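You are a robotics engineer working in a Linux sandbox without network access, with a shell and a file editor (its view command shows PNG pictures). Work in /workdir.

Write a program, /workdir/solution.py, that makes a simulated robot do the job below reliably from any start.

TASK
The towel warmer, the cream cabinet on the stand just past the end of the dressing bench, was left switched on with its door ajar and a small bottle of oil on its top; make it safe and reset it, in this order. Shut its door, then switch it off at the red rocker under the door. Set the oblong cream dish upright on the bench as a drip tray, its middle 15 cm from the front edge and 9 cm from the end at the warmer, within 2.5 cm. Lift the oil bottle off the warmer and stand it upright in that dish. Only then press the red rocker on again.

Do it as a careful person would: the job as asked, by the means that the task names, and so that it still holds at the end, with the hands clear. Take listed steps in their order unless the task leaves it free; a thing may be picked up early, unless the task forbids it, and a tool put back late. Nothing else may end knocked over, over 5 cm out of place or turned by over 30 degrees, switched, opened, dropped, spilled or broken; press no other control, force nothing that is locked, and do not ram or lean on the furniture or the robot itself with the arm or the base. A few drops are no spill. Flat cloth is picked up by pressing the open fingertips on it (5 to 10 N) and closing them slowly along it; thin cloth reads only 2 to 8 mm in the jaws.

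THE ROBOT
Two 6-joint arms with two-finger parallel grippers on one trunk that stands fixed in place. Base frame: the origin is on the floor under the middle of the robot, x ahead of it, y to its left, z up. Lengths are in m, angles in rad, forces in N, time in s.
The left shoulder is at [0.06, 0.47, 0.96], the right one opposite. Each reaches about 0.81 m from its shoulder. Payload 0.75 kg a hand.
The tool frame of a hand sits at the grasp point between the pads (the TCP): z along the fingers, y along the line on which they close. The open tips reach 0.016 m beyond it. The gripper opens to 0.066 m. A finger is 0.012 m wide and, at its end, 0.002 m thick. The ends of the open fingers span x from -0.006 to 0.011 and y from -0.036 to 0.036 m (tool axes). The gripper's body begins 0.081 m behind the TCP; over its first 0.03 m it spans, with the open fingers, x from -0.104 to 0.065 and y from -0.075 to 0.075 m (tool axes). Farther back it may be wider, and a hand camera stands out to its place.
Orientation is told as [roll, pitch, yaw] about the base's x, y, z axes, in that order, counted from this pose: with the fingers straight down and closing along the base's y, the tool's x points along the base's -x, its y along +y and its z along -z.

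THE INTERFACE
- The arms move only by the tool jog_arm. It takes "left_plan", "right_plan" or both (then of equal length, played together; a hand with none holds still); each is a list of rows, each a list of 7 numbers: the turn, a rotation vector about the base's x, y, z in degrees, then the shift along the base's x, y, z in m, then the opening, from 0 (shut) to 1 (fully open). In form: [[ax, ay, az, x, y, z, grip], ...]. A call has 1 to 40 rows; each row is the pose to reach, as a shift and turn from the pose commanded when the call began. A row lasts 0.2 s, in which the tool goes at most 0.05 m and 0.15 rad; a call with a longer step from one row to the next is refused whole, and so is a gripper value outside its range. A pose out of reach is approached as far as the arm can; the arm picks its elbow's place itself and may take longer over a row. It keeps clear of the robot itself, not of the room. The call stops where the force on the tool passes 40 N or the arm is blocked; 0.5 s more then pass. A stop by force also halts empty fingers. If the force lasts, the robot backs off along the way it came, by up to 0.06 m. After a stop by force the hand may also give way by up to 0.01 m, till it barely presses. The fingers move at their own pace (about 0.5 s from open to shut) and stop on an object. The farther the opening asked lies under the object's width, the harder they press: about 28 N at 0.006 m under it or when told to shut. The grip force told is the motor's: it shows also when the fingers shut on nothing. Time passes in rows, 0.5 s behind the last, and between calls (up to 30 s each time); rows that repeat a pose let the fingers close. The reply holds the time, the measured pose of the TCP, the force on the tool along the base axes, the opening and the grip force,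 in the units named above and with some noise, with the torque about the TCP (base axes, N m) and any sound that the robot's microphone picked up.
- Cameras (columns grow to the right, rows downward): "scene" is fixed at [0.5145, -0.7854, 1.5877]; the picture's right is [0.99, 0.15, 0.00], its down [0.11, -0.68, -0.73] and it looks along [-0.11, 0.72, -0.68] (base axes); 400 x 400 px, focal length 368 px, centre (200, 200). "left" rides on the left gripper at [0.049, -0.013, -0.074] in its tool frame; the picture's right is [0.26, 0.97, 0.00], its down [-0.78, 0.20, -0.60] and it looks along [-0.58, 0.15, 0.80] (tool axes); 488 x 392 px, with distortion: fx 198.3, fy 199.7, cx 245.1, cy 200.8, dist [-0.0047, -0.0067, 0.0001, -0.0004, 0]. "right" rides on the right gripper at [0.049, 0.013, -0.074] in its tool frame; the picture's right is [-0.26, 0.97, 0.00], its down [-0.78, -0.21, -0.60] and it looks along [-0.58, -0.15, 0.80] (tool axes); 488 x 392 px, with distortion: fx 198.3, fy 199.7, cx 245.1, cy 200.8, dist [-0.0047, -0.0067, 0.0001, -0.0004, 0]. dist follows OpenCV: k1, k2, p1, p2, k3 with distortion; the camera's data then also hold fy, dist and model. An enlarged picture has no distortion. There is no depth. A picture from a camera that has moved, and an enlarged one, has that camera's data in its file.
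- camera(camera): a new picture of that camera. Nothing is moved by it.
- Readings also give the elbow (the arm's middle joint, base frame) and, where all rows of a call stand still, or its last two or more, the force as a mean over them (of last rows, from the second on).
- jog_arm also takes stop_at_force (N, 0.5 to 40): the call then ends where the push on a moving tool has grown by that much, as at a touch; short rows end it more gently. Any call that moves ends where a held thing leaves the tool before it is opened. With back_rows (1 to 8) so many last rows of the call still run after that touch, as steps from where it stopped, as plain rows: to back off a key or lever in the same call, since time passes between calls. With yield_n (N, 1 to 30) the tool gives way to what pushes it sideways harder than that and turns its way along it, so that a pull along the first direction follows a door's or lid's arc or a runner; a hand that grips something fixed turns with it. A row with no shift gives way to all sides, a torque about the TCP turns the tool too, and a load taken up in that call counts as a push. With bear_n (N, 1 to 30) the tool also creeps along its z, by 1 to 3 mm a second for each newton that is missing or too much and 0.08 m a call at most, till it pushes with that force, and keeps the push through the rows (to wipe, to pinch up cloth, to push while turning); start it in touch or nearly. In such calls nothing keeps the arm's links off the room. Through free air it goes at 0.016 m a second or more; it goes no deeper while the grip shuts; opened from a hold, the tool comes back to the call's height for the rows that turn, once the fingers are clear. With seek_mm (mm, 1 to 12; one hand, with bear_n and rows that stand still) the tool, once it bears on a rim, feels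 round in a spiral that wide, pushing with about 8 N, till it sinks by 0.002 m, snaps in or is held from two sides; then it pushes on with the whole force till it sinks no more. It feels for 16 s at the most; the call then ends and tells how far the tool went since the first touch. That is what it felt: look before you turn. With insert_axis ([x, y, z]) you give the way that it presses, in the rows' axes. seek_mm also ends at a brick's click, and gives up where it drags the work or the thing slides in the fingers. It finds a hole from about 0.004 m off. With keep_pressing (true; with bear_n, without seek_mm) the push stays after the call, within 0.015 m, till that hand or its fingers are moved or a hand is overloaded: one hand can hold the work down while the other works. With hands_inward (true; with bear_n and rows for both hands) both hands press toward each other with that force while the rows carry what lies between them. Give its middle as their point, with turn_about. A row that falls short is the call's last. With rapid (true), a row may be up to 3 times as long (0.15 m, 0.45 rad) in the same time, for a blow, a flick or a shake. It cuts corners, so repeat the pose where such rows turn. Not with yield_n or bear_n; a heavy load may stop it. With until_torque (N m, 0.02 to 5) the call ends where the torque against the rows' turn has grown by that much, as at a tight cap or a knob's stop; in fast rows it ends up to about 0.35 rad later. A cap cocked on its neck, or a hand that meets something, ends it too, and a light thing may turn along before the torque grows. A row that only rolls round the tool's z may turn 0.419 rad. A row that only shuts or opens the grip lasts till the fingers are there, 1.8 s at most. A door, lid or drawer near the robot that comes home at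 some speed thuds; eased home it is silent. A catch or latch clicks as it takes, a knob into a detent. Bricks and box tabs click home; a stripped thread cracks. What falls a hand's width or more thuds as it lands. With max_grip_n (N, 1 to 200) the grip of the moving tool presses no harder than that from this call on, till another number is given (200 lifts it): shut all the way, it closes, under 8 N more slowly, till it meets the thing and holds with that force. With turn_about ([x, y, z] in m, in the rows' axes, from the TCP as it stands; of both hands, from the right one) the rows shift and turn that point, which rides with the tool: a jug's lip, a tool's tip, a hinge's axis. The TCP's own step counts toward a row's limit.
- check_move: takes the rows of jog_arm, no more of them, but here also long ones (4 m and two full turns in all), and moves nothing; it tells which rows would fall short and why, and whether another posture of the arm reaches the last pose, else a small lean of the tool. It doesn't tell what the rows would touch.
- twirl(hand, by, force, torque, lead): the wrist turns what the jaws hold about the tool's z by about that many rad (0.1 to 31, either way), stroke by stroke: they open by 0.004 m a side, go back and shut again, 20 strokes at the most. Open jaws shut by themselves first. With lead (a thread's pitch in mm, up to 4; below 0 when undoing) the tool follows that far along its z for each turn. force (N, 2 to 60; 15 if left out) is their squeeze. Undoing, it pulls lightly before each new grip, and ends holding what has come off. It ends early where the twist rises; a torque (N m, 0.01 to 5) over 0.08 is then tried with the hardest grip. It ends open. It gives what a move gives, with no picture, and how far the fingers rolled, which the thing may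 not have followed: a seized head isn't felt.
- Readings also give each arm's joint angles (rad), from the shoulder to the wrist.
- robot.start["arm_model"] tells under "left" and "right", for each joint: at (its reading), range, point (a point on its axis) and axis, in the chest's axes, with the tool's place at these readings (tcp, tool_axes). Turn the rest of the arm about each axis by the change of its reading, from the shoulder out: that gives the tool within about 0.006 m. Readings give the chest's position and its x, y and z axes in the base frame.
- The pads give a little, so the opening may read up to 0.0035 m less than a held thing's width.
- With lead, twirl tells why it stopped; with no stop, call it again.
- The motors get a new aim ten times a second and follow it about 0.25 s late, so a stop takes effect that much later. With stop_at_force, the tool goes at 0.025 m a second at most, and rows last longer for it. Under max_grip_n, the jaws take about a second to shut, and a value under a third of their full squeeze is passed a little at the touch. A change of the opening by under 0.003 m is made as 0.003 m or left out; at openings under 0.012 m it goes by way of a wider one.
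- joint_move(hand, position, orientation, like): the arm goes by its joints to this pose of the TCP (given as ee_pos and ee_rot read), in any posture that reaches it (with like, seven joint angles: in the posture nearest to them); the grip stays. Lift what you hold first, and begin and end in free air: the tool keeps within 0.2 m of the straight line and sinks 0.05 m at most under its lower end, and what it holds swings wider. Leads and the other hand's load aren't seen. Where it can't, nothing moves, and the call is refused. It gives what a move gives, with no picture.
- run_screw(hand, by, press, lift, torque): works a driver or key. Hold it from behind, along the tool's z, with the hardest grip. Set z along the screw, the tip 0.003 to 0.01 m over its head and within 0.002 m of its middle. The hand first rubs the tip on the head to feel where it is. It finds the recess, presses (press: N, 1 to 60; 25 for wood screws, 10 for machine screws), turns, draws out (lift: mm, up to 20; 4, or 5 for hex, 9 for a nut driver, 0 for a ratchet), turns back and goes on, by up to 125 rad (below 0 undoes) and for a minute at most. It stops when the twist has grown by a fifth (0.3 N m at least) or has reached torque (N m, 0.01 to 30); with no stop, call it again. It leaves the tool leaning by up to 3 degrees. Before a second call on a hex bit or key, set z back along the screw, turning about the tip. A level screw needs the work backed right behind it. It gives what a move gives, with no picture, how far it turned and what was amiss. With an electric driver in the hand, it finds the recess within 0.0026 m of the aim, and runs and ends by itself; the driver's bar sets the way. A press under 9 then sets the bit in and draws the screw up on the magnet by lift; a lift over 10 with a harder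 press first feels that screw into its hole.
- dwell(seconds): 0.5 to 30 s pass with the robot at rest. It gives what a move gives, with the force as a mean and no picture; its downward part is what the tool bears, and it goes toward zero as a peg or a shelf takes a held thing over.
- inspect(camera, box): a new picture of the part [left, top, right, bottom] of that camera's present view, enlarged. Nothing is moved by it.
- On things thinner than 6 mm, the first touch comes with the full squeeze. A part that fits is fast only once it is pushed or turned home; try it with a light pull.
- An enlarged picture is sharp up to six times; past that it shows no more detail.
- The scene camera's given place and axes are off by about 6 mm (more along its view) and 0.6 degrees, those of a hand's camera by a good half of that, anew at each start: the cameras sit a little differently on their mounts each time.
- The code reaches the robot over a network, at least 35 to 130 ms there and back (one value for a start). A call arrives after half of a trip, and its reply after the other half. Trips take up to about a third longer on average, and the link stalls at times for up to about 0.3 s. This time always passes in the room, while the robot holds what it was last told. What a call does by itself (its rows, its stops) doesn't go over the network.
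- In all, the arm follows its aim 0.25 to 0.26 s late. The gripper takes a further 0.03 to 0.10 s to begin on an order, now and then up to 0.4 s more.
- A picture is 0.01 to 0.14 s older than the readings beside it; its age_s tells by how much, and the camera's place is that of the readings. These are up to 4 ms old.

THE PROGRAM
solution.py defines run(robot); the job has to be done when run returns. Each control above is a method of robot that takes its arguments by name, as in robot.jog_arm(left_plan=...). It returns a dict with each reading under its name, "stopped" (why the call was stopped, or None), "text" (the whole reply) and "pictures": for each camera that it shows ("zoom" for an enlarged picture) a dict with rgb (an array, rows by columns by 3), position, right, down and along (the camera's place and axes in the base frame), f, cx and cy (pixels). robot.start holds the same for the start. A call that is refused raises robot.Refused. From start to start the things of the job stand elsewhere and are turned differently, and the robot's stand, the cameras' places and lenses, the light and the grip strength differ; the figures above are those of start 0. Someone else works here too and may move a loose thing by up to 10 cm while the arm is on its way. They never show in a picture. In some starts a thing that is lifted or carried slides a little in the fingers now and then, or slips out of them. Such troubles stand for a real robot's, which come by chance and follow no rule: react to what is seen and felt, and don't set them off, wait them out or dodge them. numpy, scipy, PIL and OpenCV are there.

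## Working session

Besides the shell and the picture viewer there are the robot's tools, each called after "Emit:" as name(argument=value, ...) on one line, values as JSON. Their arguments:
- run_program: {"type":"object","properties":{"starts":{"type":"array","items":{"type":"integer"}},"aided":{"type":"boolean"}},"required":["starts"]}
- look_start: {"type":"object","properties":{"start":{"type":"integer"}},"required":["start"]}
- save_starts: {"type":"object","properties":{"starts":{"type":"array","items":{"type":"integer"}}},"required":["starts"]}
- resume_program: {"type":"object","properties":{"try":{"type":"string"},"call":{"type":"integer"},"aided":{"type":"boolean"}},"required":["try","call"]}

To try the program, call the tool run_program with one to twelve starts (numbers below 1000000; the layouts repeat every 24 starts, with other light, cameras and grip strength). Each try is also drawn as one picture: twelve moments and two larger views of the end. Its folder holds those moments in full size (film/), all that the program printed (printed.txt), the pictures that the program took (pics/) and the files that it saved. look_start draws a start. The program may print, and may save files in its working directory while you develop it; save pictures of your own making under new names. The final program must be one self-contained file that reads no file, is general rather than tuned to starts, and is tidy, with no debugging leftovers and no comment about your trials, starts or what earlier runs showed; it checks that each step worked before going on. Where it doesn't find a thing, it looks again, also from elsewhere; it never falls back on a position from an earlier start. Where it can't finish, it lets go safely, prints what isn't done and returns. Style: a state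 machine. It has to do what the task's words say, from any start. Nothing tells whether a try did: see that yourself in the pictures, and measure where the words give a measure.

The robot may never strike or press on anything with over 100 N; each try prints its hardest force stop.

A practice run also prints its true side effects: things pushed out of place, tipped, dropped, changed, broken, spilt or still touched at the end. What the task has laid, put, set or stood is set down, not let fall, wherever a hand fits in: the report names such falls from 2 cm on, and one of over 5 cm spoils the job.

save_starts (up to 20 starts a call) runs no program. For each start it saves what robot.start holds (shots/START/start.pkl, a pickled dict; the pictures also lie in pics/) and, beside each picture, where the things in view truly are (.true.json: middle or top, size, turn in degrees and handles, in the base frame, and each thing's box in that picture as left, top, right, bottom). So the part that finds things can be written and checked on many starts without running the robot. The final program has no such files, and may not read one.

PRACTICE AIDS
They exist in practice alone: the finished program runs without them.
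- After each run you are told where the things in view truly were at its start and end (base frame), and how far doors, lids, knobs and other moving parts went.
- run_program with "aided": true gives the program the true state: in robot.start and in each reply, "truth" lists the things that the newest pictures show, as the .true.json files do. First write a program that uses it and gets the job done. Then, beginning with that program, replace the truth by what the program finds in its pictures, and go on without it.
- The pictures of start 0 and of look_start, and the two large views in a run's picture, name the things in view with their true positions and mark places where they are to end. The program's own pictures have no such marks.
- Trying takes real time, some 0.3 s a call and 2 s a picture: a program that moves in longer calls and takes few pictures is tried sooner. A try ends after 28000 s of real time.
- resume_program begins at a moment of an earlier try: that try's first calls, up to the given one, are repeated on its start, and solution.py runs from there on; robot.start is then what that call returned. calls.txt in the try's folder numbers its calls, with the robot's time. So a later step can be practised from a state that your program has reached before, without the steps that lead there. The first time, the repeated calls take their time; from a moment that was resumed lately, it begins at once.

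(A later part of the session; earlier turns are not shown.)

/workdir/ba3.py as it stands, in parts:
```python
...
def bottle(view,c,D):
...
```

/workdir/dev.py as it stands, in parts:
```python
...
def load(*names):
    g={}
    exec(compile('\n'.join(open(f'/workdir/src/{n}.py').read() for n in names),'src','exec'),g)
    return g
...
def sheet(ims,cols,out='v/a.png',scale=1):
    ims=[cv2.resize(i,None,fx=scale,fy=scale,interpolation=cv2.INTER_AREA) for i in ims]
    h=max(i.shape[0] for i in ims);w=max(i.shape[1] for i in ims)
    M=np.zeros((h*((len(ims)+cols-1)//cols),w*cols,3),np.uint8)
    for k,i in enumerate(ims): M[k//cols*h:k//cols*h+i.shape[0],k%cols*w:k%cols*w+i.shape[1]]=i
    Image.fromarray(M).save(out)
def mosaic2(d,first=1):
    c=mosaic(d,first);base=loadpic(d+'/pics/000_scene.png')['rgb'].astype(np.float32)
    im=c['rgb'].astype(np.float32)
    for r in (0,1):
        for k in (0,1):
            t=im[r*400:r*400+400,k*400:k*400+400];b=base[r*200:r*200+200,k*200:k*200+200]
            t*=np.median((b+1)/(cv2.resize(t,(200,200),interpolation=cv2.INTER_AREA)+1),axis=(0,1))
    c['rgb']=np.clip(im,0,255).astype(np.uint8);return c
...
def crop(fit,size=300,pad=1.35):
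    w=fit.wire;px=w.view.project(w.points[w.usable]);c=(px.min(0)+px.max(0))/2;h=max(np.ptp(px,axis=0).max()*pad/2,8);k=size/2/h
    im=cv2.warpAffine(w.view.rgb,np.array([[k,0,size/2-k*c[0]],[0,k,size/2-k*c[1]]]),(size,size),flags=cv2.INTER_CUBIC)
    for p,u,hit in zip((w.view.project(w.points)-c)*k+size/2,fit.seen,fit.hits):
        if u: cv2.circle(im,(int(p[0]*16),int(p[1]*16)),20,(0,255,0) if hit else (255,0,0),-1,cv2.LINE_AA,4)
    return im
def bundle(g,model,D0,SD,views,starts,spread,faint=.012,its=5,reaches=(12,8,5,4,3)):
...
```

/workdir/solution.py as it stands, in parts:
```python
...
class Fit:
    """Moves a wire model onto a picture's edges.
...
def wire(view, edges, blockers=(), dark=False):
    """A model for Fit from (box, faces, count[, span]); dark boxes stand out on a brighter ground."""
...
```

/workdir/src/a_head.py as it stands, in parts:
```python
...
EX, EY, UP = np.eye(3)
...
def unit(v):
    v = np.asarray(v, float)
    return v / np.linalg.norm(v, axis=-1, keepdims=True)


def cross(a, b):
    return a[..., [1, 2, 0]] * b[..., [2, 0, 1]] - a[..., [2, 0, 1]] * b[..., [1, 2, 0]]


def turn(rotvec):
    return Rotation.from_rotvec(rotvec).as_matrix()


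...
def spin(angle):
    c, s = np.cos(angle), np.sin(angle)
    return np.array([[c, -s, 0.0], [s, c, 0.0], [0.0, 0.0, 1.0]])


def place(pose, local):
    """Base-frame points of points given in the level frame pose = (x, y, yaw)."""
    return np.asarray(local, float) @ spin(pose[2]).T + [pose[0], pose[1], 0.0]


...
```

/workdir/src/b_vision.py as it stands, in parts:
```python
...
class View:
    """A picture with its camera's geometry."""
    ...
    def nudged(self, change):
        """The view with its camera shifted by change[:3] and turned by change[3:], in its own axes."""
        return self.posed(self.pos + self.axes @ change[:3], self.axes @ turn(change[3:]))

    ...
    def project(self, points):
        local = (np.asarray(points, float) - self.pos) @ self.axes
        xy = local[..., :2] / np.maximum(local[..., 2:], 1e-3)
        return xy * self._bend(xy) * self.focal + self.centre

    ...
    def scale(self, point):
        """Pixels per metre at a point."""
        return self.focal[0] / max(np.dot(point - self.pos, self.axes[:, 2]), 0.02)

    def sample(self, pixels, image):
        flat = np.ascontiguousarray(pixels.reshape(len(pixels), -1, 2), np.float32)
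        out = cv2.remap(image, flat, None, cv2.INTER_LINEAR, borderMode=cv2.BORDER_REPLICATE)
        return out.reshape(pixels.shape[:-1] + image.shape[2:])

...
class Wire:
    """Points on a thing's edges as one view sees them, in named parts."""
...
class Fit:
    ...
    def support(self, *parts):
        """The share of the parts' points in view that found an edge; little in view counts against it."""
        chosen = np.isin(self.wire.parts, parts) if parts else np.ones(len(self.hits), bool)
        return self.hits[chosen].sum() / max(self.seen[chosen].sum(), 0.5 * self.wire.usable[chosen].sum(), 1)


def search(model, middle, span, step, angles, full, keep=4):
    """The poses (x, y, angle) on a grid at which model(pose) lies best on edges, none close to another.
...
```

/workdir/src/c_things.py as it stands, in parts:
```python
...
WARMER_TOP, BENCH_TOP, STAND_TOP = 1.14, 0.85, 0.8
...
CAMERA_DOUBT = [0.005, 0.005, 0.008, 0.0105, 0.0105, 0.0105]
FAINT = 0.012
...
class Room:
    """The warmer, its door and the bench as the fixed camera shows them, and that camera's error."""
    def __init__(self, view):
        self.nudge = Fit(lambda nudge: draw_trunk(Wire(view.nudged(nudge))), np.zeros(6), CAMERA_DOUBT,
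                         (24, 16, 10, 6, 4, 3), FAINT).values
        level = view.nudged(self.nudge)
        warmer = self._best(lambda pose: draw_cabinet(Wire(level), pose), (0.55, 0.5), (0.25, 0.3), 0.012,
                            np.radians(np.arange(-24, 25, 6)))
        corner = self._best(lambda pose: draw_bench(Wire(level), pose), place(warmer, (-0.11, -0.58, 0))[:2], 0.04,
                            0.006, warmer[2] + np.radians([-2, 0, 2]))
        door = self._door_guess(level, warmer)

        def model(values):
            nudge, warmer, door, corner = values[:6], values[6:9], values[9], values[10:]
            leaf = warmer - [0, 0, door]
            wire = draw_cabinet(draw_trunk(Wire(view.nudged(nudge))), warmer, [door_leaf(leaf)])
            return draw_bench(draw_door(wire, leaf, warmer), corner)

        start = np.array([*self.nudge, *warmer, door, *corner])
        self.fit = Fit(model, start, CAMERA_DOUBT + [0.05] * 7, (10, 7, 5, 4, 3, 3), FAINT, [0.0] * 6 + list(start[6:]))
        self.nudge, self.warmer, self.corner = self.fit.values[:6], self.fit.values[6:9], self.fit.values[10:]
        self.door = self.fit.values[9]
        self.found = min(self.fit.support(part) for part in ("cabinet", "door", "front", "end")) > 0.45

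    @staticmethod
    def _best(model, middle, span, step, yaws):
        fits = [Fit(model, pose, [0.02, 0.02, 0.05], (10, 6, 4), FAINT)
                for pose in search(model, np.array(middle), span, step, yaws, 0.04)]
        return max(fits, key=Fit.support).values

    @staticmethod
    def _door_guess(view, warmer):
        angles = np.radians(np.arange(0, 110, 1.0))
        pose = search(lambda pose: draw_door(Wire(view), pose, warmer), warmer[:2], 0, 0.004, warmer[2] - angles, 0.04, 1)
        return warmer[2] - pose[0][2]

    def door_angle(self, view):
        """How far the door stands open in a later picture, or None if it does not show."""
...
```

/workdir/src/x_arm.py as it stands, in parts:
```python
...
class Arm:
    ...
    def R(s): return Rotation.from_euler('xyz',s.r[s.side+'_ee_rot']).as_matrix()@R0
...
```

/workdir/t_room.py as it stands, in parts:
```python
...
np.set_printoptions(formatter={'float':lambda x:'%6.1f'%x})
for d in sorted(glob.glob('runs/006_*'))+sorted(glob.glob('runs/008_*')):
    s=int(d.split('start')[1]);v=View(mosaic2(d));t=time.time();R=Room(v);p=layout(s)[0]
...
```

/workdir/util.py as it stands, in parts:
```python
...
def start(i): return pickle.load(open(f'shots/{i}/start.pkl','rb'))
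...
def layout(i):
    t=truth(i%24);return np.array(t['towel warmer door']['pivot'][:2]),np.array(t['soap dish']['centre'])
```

View /workdir/v/a.png

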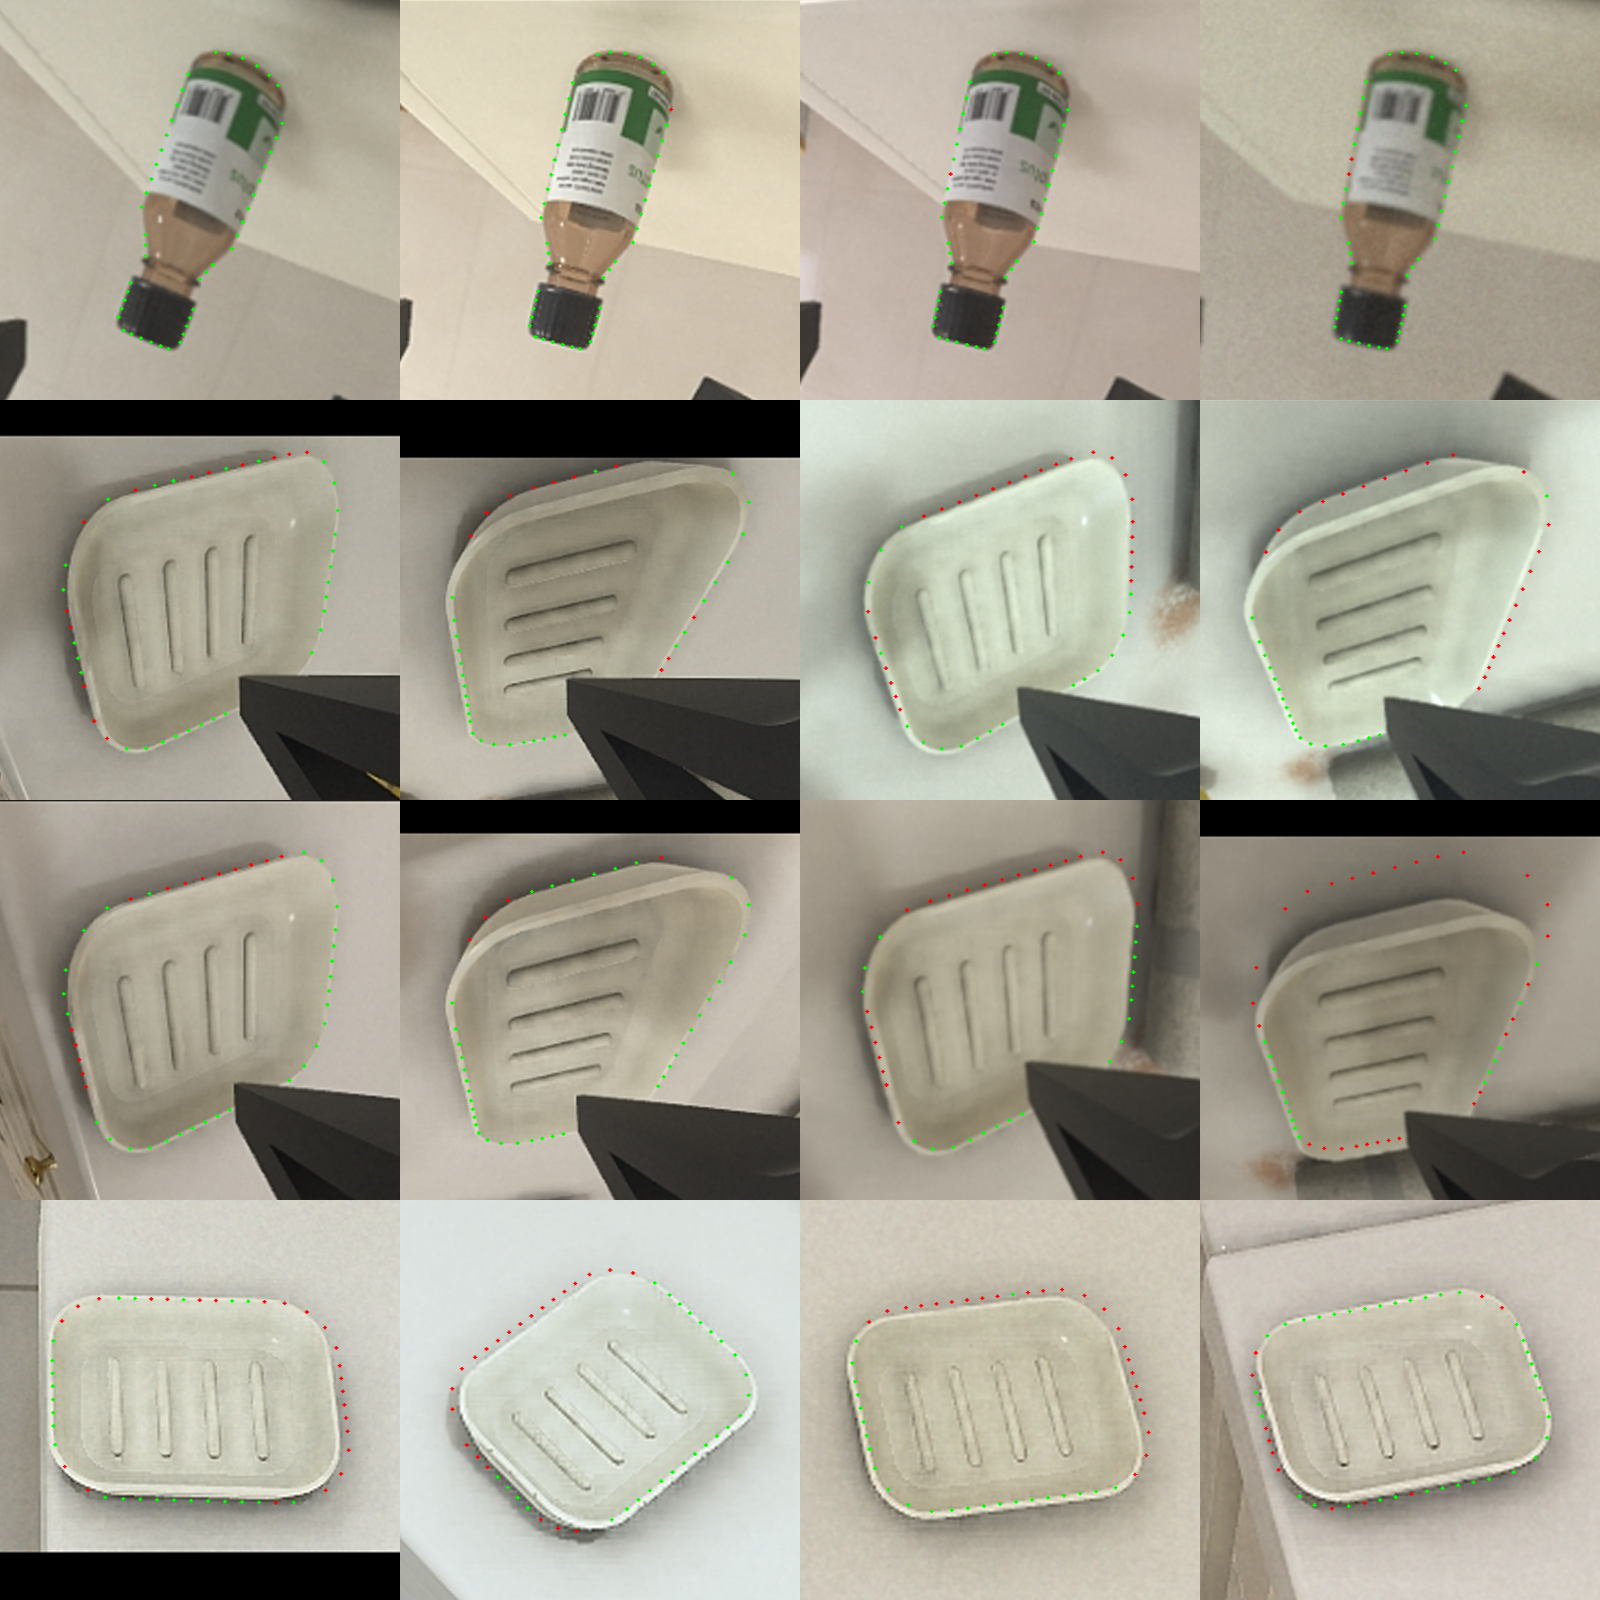

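```bash
cd /workdir; cat > ba4.py <<'E'
from dev import *
g=load('a_head','b_vision','c_things');globals().update(g)
VS={}
for k,d in pickle.load(open('views.pkl','rb')).items():
    v=View.__new__(View);v.__dict__=d;VS[k]=v
S=(19,20,27,7)
RIM=unit([-.8,-.5,-.7])
def dish(view,c,D):
    axes=turn([c[4],c[5],0])@spin(c[3]);r=D['r'];half=np.array([D['a']-r,D['b']-r,0]);wire=Wire(view);pos=np.array(c[:3])
    a=np.r_[np.zeros(3),np.linspace(.2,1.37,4),np.full(5,np.pi/2)]
    share=np.ones((12,3));share[:3,1]=[.17,.5,.83];share[7:,0]=[.9,.7,.5,.3,.1]
    n=np.c_[np.cos(a),np.sin(a),0*a];m=np.array([[1,1,1],[1,-1,1],[-1,1,1],[-1,-1,1]])[:,None]
    P=((share*half+r*n)*m).reshape(-1,3)+[0,0,.0235];N=(n*m).reshape(-1,3)
    def add(part,P,N,tone,us=True): wire.add(part,P@axes.T+pos,cross(UP,N)@axes.T,N@axes.T,tone,us)
    add('rim',P,N,RIM);add('lip',P-D['w']*N,N,DARK)
    eye=(view.pos-pos)@axes
    P=np.array([(x*D['p']+s*D['rw'],y,D['rz']) for x in (-1.5,-.5,.5,1.5) for s in (-1,1) for y in (-.015,-.005,.005,.015)]);N=np.array([(s,0,0.) for x in range(4) for s in (-1,1) for y in range(4)])
    def open_(P):
        t=P+(eye-P)*((.024-P[:,2])/(eye[2]-P[:,2]))[:,None];return (abs(t[:,0])<.058)&(abs(t[:,1])<.04)
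    add('ribs',P,N,-DARK,open_(P))
    P=np.array([(x*D['p'],s*D['rl'],D['rz']) for x in (-1.5,-.5,.5,1.5) for s in (-1,1)]);N=np.array([(0,s,0.) for x in range(4) for s in (-1,1)])
    add('ribs',P,N,-DARK,open_(P))
    return wire
vs=[VS[s,'right',k] for s in S for k in (0,1)];st=[[*layout(s)[1][:2],.85,0,0,0] for s in S for k in (0,1)]
for s in (10,13,19,27,30,37,2,7,12,18,20,35):
    v=View(mosaic2(f'runs/006_start{s}'));vs.append(v.nudged(pickle.load(open('ba.pkl','rb'))[1][s]));st.append([*layout(s)[1][:2],.85,0,0,0])
D,C,fits=bundle(g,dish,dict(a=.0625,b=.045,r=.026,w=.003,p=.021,rw=.003,rz=.006,rl=.022),[.0001,.0005,.003,.001,.001,.001,.002,.003],vs[:8],st[:8],[.008,.008,.004,.03,.01,.01],faint=.01,reaches=(20,16,12,8,5,4,3))
print(((C-st[:8])*1e3).round(1));
fits+=[Fit(lambda c:dish(v,c,D),s,[.008,.008,.002,.03,.001,.001],(8,5,4,3,2),.01) for v,s in zip(vs[8:],st[8:])]
for f,s in zip(fits,st): print(((f.values-s)*1e3).round(1),[round(float(f.support(p)),2) for p in ('rim','lip','ribs')])
ims=[crop(f,400) for f in fits[:16]]
sheet(ims,4)
E
python ba4.py
```

```text
{'a': 0.0625, 'b': 0.0449, 'r': 0.0256, 'w': 0.0027, 'p': 0.0209, 'rw': 0.0026, 'rz': 0.0081, 'rl': 0.0211} [0.9, 0.85, 0.84, 0.8, 0.81, 0.79, 0.8, 0.8] 0.278607396581419
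[[-2.8  0.7 -0.8 -1.3 -0.5 -1.2]
 [-2.7  1.1 -0.1  5.3 -1.2 -2.2]
 [-0.4  1.8 -2.3 -3.8 -2.6  3.1]
 [-0.4  2.8 -1.5  1.7 -1.5 -2.4]
 [ 0.2  3.4 -0.3 -4.2 -0.4 -0.8]
 [ 1.3  1.6 -0.4  3.2  1.6 -0.1]
 [ 9.3 -4.2  2.8 -5.7 -1.7  1.9]
 [ 9.5 -4.   2.4 -4.9 -0.7 -2.2]]
[-2.8  0.7 -0.8 -0.5 -0.3 -0.9] [0.95, 0.88, 0.88]
[-2.8  1.2 -0.   4.6 -0.4 -1.8] [0.8, 0.95, 0.78]
[-0.4  1.8 -2.2 -2.6 -1.4  2.5] [0.98, 0.75, 0.8]
[-0.5  2.8 -1.5  1.8 -1.4 -1.3] [0.95, 0.88, 0.55]
[ 0.3  3.4 -0.3 -4.  -0.1 -0.6] [0.91, 0.79, 0.72]
[ 1.3  1.6 -0.5  3.6  0.7 -0.5] [0.76, 0.93, 0.68]
[ 9.3 -4.1  2.8 -5.1 -1.1  1.7] [1.0, 0.63, 0.75]
[ 9.4 -4.   2.5 -3.5 -0.7 -2.1] [0.95, 0.76, 0.68]
[ 0.3 -0.  -0.6  1.  -0.   0. ] [0.79, 0.88, 1.0]
[ 2.6 -0.2 -0.4  4.4 -0.   0. ] [0.98, 0.83, 0.7]
[ 0.9 -0.1 -0.7  0.2 -0.   0. ] [1.0, 0.96, 0.97]
[ 1.6 -0.8 -0.3  1.7 -0.   0. ] [1.0, 0.94, 0.95]
[ 1.3  0.2 -0.7  2.5 -0.   0. ] [1.0, 0.94, 0.97]
[ 1.6 -0.7 -0.3  1.2 -0.   0. ] [1.0, 0.94, 0.9]
[-2.1  1.9 -0.4 -0.3 -0.  -0. ] [0.96, 0.92, 0.65]
[-1.2  1.7 -0.3 -1.2 -0.  -0. ] [0.98, 0.77, 0.78]
[-2.1  1.3  0.  -1.3 -0.   0. ] [0.98, 0.9, 0.72]
[-1.   0.5 -0.7  2.4 -0.  -0. ] [1.0, 0.94, 0.88]
[-1.4  0.3 -0.9  0.1 -0.  -0. ] [1.0, 0.96, 0.97]
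[-1.2  2.6 -0.7 -0.3 -0.  -0. ] [0.96, 0.94, 0.93]
```

View /workdir/v/a.png

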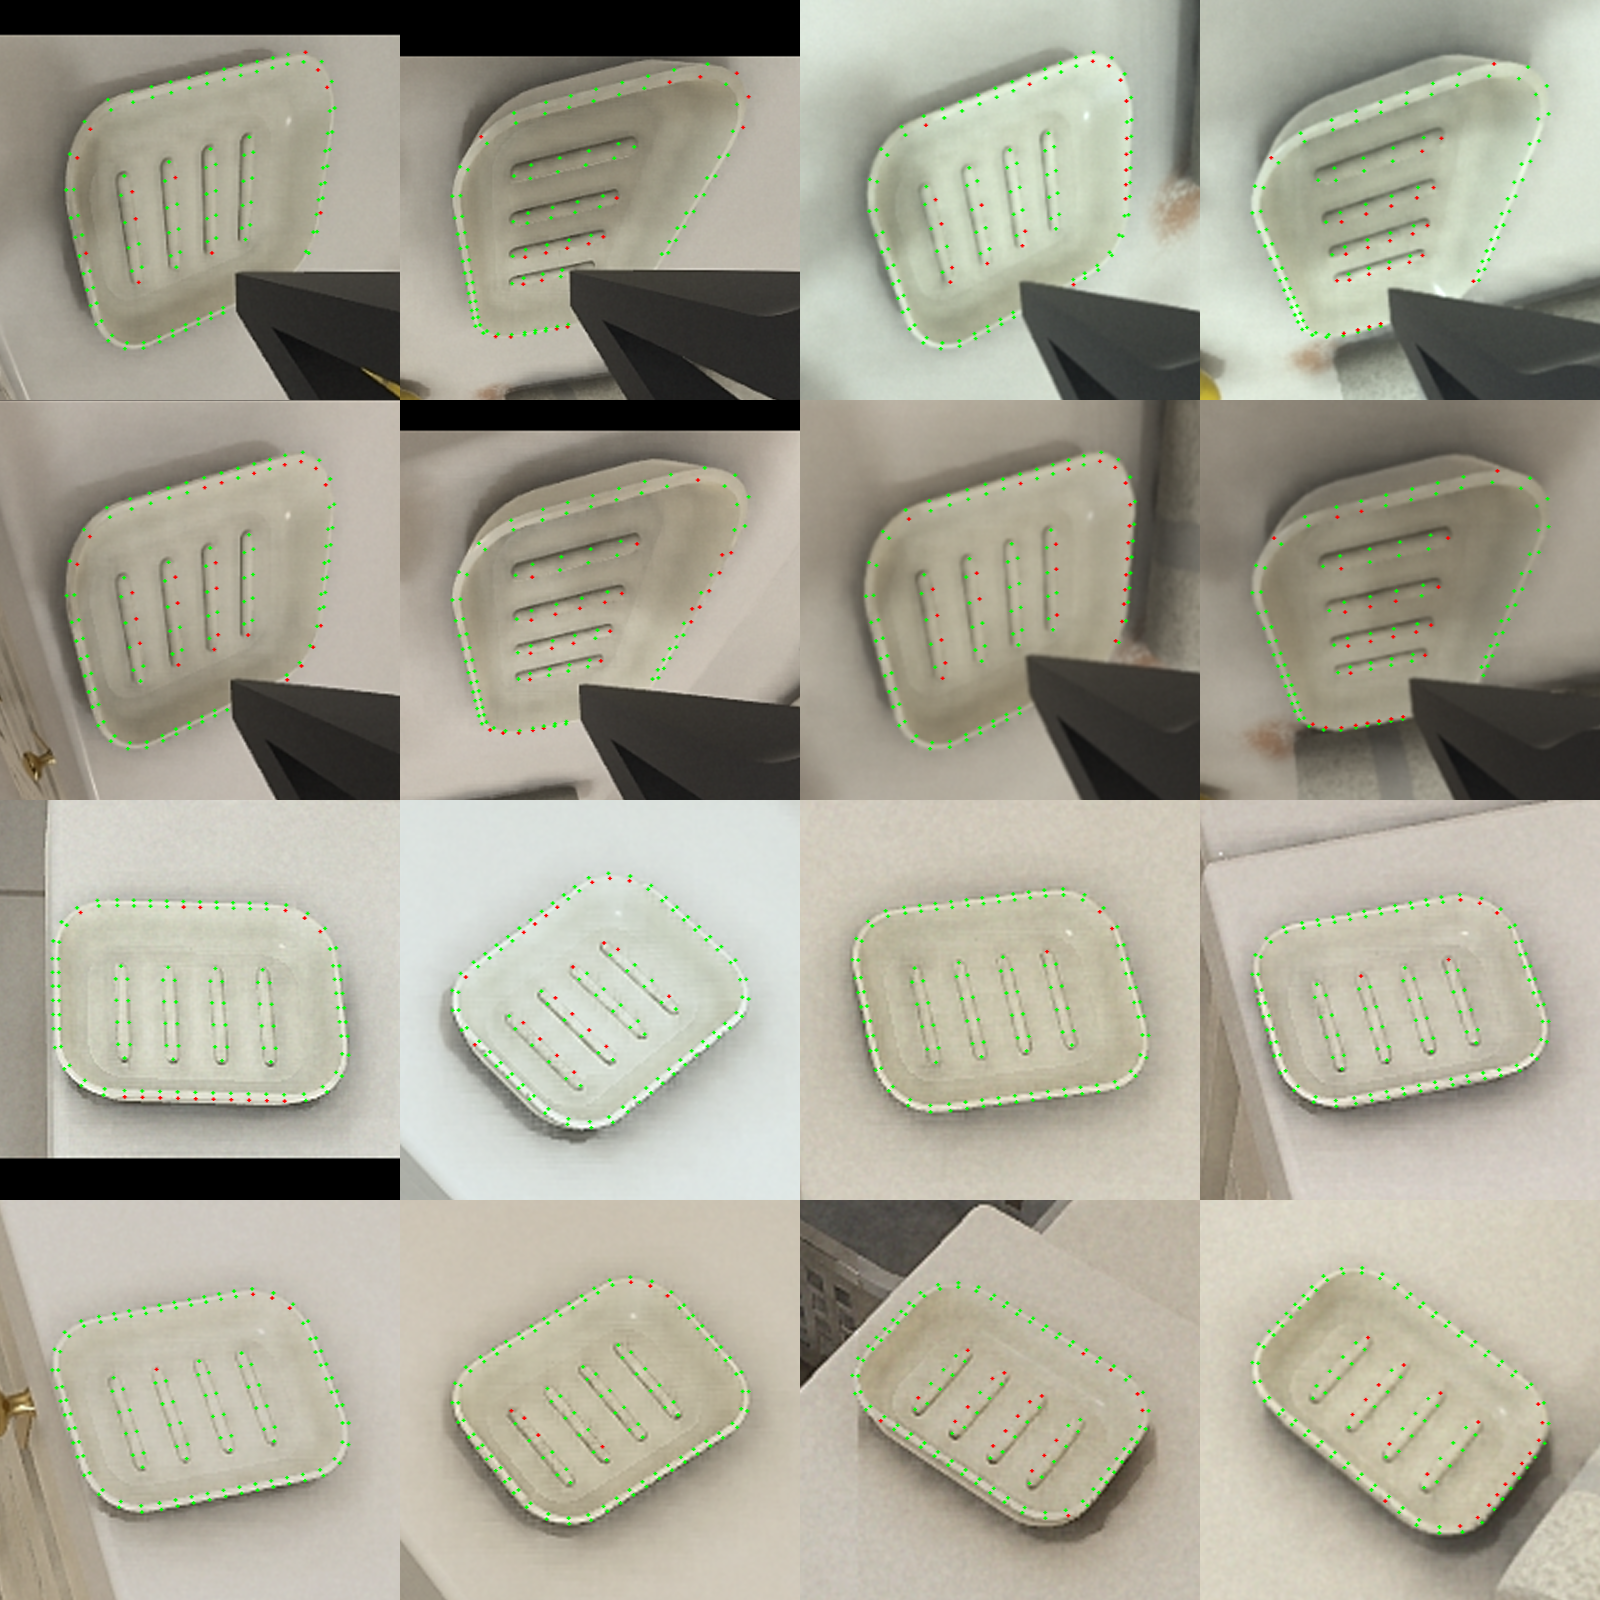

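```bash
cd /workdir; python - <<'E'
s=open('src/c_things.py').read()
s=s.replace('''            nudge, warmer, door, corner = values[:6], values[6:9], values[9], values[10:]
''','''            nudge, warmer, door, corner = self._split(values)
''').replace('''        start = np.array([*self.nudge, *warmer, door, *corner])
        self.fit = Fit(model, start, CAMERA_DOUBT + [0.05] * 7, (10, 7, 5, 4, 3, 3), FAINT, [0.0] * 6 + list(start[6:]))
        self.nudge, self.warmer, self.corner = self.fit.values[:6], self.fit.values[6:9], self.fit.values[10:]
        self.door = self.fit.values[9]
''','''        start = np.array([*self.nudge, *warmer, door, *corner[:2], corner[2] - warmer[2]])
        self.fit = Fit(model, start, CAMERA_DOUBT + [0.05] * 6 + [0.002], (10, 7, 5, 4, 3, 3), FAINT,
                       start * ([0] * 6 + [1] * 6 + [0]))
        self.nudge, self.warmer, self.door, self.corner = self._split(self.fit.values)
''').replace('''    @staticmethod
    def _best(''','''    @staticmethod
    def _split(values):
        return values[:6], values[6:9], values[9], values[10:] + [0, 0, values[8]]

    @staticmethod
    def _best(''')
open('src/c_things.py','w').write(s)
E
cat > src/c_loose.py <<'E'
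# ------------------------------------------------------------------ the dish, the bottle and the rocker

DISH_HALF, DISH_HEIGHT, DISH_FLOOR = np.array([0.0625, 0.045, 0.0]), 0.024, 0.008
CAP_MIDDLE = 0.074


class Seen:
    """A thing found in a picture: the middle of its foot, its axes, and how well its edges showed."""

    def __init__(self, fit, axes):
        self.fit, self.pos, self.axes, self.support = fit, fit.values[:3], axes, fit.support()
        self.yaw = np.arctan2(axes[1, 0], axes[0, 0])
        self.tilt = np.arccos(np.clip(axes[2, 2], -1, 1))


def reaches_for(view, point, metres):
    return [np.clip(view.scale(np.asarray(point)) * reach, 2.5, 24) for reach in metres]


def dish_outline():
    """Points round the dish's rim, and their outward normals."""
    angle = np.r_[np.zeros(3), np.linspace(0.2, 1.37, 4), np.full(5, np.pi / 2)]
    share = np.ones((12, 3))
    share[:3, 1], share[7:, 0] = [0.17, 0.5, 0.83], [0.9, 0.7, 0.5, 0.3, 0.1]
    normals = np.c_[np.cos(angle), np.sin(angle), 0 * angle]
    points = share * (DISH_HALF - [0.0256, 0.0256, 0]) + 0.0256 * normals + (DISH_HEIGHT - 0.0005) * UP
    mirrors = np.array([[[x, y, 1]] for x in (-1, 1) for y in (-1, 1)])
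    return (points * mirrors).reshape(-1, 3), (normals * mirrors).reshape(-1, 3)


def dish_ribs():
    """Points round the four ribs on the dish's floor, and their outward normals."""
    outline = [(0.0026 * side, y, side, 0) for side in (-1, 1) for y in (-0.015, -0.005, 0.005, 0.015)]
    outline += [(0.0, 0.0211 * side, 0, side) for side in (-1, 1)]
    ribs = np.array([(0.0209 * (k - 1.5) + x, y, DISH_FLOOR, nx, ny, 0) for k in range(4) for x, y, nx, ny in outline])
    return ribs[:, :3], ribs[:, 3:]


DISH_RIM, DISH_RIBS = dish_outline(), dish_ribs()


def dish_wire(view, pos, axes, rough=False):
    wire = Wire(view)

    def add(part, points, normals, tone, usable=True):
        wire.add(part, points @ axes.T + pos, cross(UP, normals) @ axes.T, normals @ axes.T, tone, usable)

    (rim, outward), (ribs, aside) = DISH_RIM, DISH_RIBS
    add("rim", rim, outward, CREAM if rough else unit(CREAM - DARK))
    if not rough:
        add("rim", rim - 0.0027 * outward, outward, DARK)
        eye = (view.pos - pos) @ axes
        at_rim = ribs + (eye - ribs) * (DISH_HEIGHT - DISH_FLOOR) / max(eye[2] - DISH_FLOOR, 1e-3)
        add("ribs", ribs, aside, -DARK, (np.abs(at_rim[:, :2]) < DISH_HALF[:2] - 0.005).all(1))
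    return wire


def fit_dish(view, pos, axes, spread, metres=(0.008, 0.006, 0.004, 0.003, 0.002, 0.002)):
    fit = Fit(lambda v: dish_wire(view, v[:3], turn(v[3:]) @ axes), [*pos, 0, 0, 0], spread,
              reaches_for(view, pos, metres), 0.01)
    return Seen(fit, turn(fit.values[3:]) @ axes)


def find_dish(view, middle, span):
    """The dish standing on the bench within span of middle, or None."""
    def rough(pose):
        return dish_wire(view, np.array([*pose[:2], BENCH_TOP]), spin(pose[2]), True)

    found = []
    for pose in search(rough, middle[:2], span, 0.008, np.radians(np.arange(-90, 90, 15)), 0.03, 6):
        for x, y, yaw in search(rough, pose[:2], 0, 0.002, pose[2] + np.radians([-8, -4, 0, 4, 8]), 0.03, 2):
            found.append(fit_dish(view, np.array([x, y, BENCH_TOP]), spin(yaw), [0.01, 0.01, 0.004, 0.01, 0.01, 0.1]))
    best = max(found, key=lambda seen: seen.support)
    return best if best.support > 0.6 and best.fit.support("ribs") > 0.4 else None


def bottle_wire(view, foot, axis):
    """The outline of the bottle with its dark cap."""
    wire, sight = Wire(view), view.pos - foot
    height = sight @ axis
    far = max(np.linalg.norm(sight - height * axis), 1e-6)
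    near = (sight - height * axis) / far
    side = cross(axis, near)
    for part, low, high, count, tone in (("body", (0.005, 0.0162), (0.045, 0.0162), 10, ANY),
                                         ("body", (0.052, 0.0122), (0.058, 0.0098), 3, DARK),
                                         ("cap", (0.068, 0.0114), (0.08, 0.0114), 5, DARK)):
        level, radius = np.linspace(low, high, count).T[..., None]
        slope = (high[1] - low[1]) / (high[0] - low[0])
        cos = np.clip((radius + (height - level) * slope) / far, -0.99, 0.99)
        for hand in (-1, 1):
            out = cos * near + hand * np.sqrt(1 - cos ** 2) * side
            wire.add(part, foot + level * axis + radius * out, unit(axis + slope * out), out, tone)
    for part, level, radius, way in (("cap", 0.083, 0.0111, 1), ("body", 0.0, 0.0139, -1)):
        angle = np.linspace(-0.8, 0.8, 6)[:, None]
        out = np.sign((level - height) * way) * np.cos(angle) * near + np.sin(angle) * side
        wire.add(part, foot + level * axis + radius * out, cross(axis, out), way * axis, DARK)
    return wire


def fit_bottle(view, foot, axes, spread, metres=(0.008, 0.005, 0.003, 0.002, 0.002)):
    def tilted(values):
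        return axes @ turn([values[3], values[4], 0.0])

    fit = Fit(lambda v: bottle_wire(view, v[:3], tilted(v)[:, 2]), [*foot, 0, 0], spread,
              reaches_for(view, foot, metres), 0.02)
    return Seen(fit, tilted(fit.values))


def find_bottle(view, foot, span):
    """The bottle standing at the height of foot within span of it, or None."""
    def upright(pose):
        return bottle_wire(view, np.array([*pose[:2], foot[2]]), UP)

    found = [fit_bottle(view, np.array([*pose[:2], foot[2]]), np.eye(3), [0.015, 0.015, 0.006, 0.03, 0.03])
             for pose in search(upright, foot[:2], span, 0.004, [0.0], 0.25, 8)]
    found = [seen for seen in found if seen.support > 0.7 and has_dark_cap(view, seen)]
    return max(found, key=lambda seen: seen.support, default=None)


def has_dark_cap(view, bottle):
    cap, label = (view.sample(view.project(bottle.pos + np.outer(levels, bottle.axes[:, 2])), view.tones)[:, 0]
                  for levels in (np.linspace(0.071, 0.079, 5), np.linspace(0.01, 0.04, 9)))
    return np.median(label) - np.median(cap) > 0.25


E
cat > t_find.py <<'E'
from dev import *
import time
g=load('a_head','b_vision','c_things','c_loose');globals().update(g)
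np.set_printoptions(formatter={'float':lambda x:'%6.1f'%x})
VS={}
for k,d in pickle.load(open('views.pkl','rb')).items():
    v=View.__new__(View);v.__dict__=d;VS[k]=v
rng=np.random.default_rng(0)
def rep(s,t): return 'None' if s is None else f'{(s.pos-t)*1e3} {s.support:.2f} {np.degrees(s.yaw):.0f}'
for d in sorted(glob.glob('runs/006_*')):
    s=int(d.split('start')[1]);v=View(mosaic2(d));R=Room(v);p,dish=layout(s);v=v.nudged(R.nudge);t=time.time()
    a=find_dish(v,place(R.corner,(.17,-.25,0)),(.17,.25));t1=time.time()-t
    b=find_bottle(v,place(R.warmer,(.15,-.2,WARMER_TOP)),(.16,.22))
    print(s,(R.warmer[:2]-p)*1e3,(R.corner[:2]-p-[-.113,-.58])*1e3,np.degrees([R.warmer[2],R.corner[2],R.door]),'dish',rep(a,[*dish[:2],.85]),'bottle',rep(b,[p[0]+.067,p[1]-.298,1.14]),round(t1,1),round(time.time()-t-t1,1),
     'neg',rep(find_dish(v,dish+[.2,0,0],(.08,.2)),0),rep(find_bottle(v,place(R.corner,(.17,-.25,.85)),(.17,.25)),0))
for s in (19,20,27,7):
    p,dish=layout(s);b=np.array([p[0]+.067,p[1]-.298,1.14])
    print(s,[rep(find_dish(VS[s,'right',k],dish+rng.uniform(-.1,.1,3),.13),[*dish[:2],.85]) for k in (0,1,2,3)])
    print(s,[rep(find_bottle(VS[s,'left',1],b+rng.uniform(-.1,.1,3)*[1,1,.08],.13),b) for k in range(4)])
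E
python t_find.py
```

```text
10 [  -0.9   -0.9] [  -3.4   -0.8] [  -0.0   -0.0   24.9] dish [  -0.5    0.4   -2.3] 0.89 0 bottle None 0.9 0.4 neg None None
12 [  -3.0   -2.9] [  -0.6   -2.2] [  -0.1   -0.1   24.5] dish [  -4.2    2.1   -1.6] 0.86 2 bottle [  -3.1   -1.9   -0.2] 0.83 0 0.9 0.4 neg None None
13 [  -4.8   -5.5] [  -0.4    4.0] [  -0.6   -0.6   24.3] dish [   0.0    5.4   -1.8] 0.67 0 bottle [  -1.9   -2.4   -1.9] 0.92 0 0.9 0.4 neg None None
18 [  -4.2   -1.5] [   0.6   -1.3] [  -0.0   -0.0   24.1] dish [  -0.2    0.1   -3.5] 0.97 -0 bottle None 0.9 0.4 neg None None
19 [  -1.5   -0.4] [   0.2    1.1] [  -0.0   -0.0   24.9] dish [   1.2    2.1   -3.3] 0.98 0 bottle None 1.0 0.4 neg None None
2 [  -0.1   -3.9] [  -0.5   -5.2] [  -0.1   -0.1   24.7] dish [  -3.8   -2.0   -1.4] 0.85 -0 bottle [  -2.1   -4.0   -0.3] 0.85 0 0.8 0.4 neg None None
20 [  -2.0    3.3] [  -0.7    2.9] [  -0.0    0.0   24.7] dish [  -2.8    4.1   -3.0] 0.98 0 bottle [  -3.3    3.9   -0.1] 0.81 0 0.9 0.4 neg None None
27 [  -4.5   -9.3] [  -0.5   -0.1] [  -0.1   -0.1   24.5] dish [   0.7    0.1   -0.7] 0.76 -0 bottle None 0.9 0.4 neg None None
30 [  -6.8  -11.5] [  -2.5   -3.7] [  -0.1   -0.1   24.5] dish [  -1.7    1.6   -1.7] 0.85 0 bottle None 1.0 0.4 neg None None
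35 [  -0.7    1.5] [  -0.4    1.4] [   0.0    0.0   24.9] dish [  -2.1    5.4   -2.4] 0.95 0 bottle [  -2.5    2.9    0.5] 0.88 -0 0.9 0.4 neg None None
37 [  -4.8   -4.2] [   0.0    5.4] [  -0.5   -0.5   24.5] dish [  -1.4    6.3   -0.8] 0.76 -0 bottle None 1.0 0.5 neg None None
7 [   1.1    0.5] [   0.5    0.4] [  -0.2   -0.2   24.7] dish [  -2.0    2.4   -1.0] 0.85 -0 bottle [  -1.7    1.7   -0.5] 0.88 0 0.8 0.4 neg [ 888.9 -125.8  849.5] 0.63 -91 None
19 ['[  -2.5    0.6   -1.0] 0.90 -0', '[  -2.6    1.3   -0.2] 0.85 0', 'None', 'None']
19 ['[   0.0  -13.2    1.1] 1.00 -0', '[   0.1  -13.2    1.0] 1.00 -0', '[   0.5  -13.3    0.9] 1.00 -0', '[  -0.0  -13.2    1.1] 1.00 -0']
20 ['[  -0.3    1.7   -2.5] 0.84 -0', '[  -0.1    2.9   -1.8] 0.80 0', 'None', 'None']
20 ['[   5.2    6.9    4.6] 0.98 -0', '[   5.6    6.8    4.4] 0.98 -0', '[   5.5    6.9    4.4] 0.98 -0', '[   5.4    6.9    4.5] 0.98 -0']
27 ['[   0.5    3.3   -0.5] 0.82 -0', '[   1.8    1.7   -0.8] 0.78 0', 'None', 'None']
27 ['[   2.3    0.4   -1.6] 1.00 0', '[   2.0    0.5   -1.5] 1.00 0', '[   2.1    0.4   -1.6] 1.00 0', '[   1.8    0.5   -1.4] 1.00 0']
7 ['[   9.7   -4.4    2.3] 0.80 -1', '[  10.0   -4.0    2.0] 0.81 -0', 'None', 'None']
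7 ['[   6.1    9.2    0.9] 0.98 0', '[   6.1    9.2    0.9] 0.98 0', '[   6.9    9.1    0.6] 0.98 0', '[   5.9    9.2    1.0] 0.96 0']
```

```bash
cd /workdir; cat > t_b.py <<'E'
from dev import *
g=load('a_head','b_vision','c_things','c_loose');globals().update(g)
np.set_printoptions(formatter={'float':lambda x:'%6.1f'%x})
ims=[]
for d in sorted(glob.glob('runs/006_*')):
    s=int(d.split('start')[1]);v=View(mosaic2(d));R=Room(v);p,dish=layout(s);v=v.nudged(R.nudge)
    foot=place(R.warmer,(.15,-.2,WARMER_TOP));b=np.array([p[0]+.067,p[1]-.298,1.14])
    c=search(lambda pose:bottle_wire(v,np.array([*pose[:2],foot[2]]),UP),foot[:2],(.16,.22),.004,[0.],.25,8)
    e=[np.linalg.norm(x[:2]-b[:2]) for x in c];k=np.argmin(e)
    f=fit_bottle(v,np.array([*c[k][:2],1.14]),np.eye(3),[.015,.015,.006,.03,.03]);ims.append(crop(f.fit,260))
    cap,label=(v.sample(v.project(f.pos+np.outer(levels,f.axes[:,2])),v.tones)[:,0] for levels in (np.linspace(0.071, 0.079, 5), np.linspace(0.01, 0.04, 9)))
    print(s,k,round(e[k]*1e3),f.support,np.median(label)-np.median(cap))
sheet(ims,6)
E
python t_b.py
```

```text
10 0 3 0.875 0.24691725
12 0 4 0.8333333333333334 0.35964537
13 2 2 0.9166666666666666 0.5216751
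18 0 6 0.9583333333333334 0.19557858
19 0 1 0.9791666666666666 0.09163475
2 1 5 0.8541666666666666 0.34626627
20 0 1 0.8125 0.25917387
27 0 1 0.8958333333333334 0.10461855
30 0 4 1.0 0.1264019
35 1 3 0.875 0.4150915
37 0 6 0.9375 0.17354822
7 0 1 0.875 0.35194778
```

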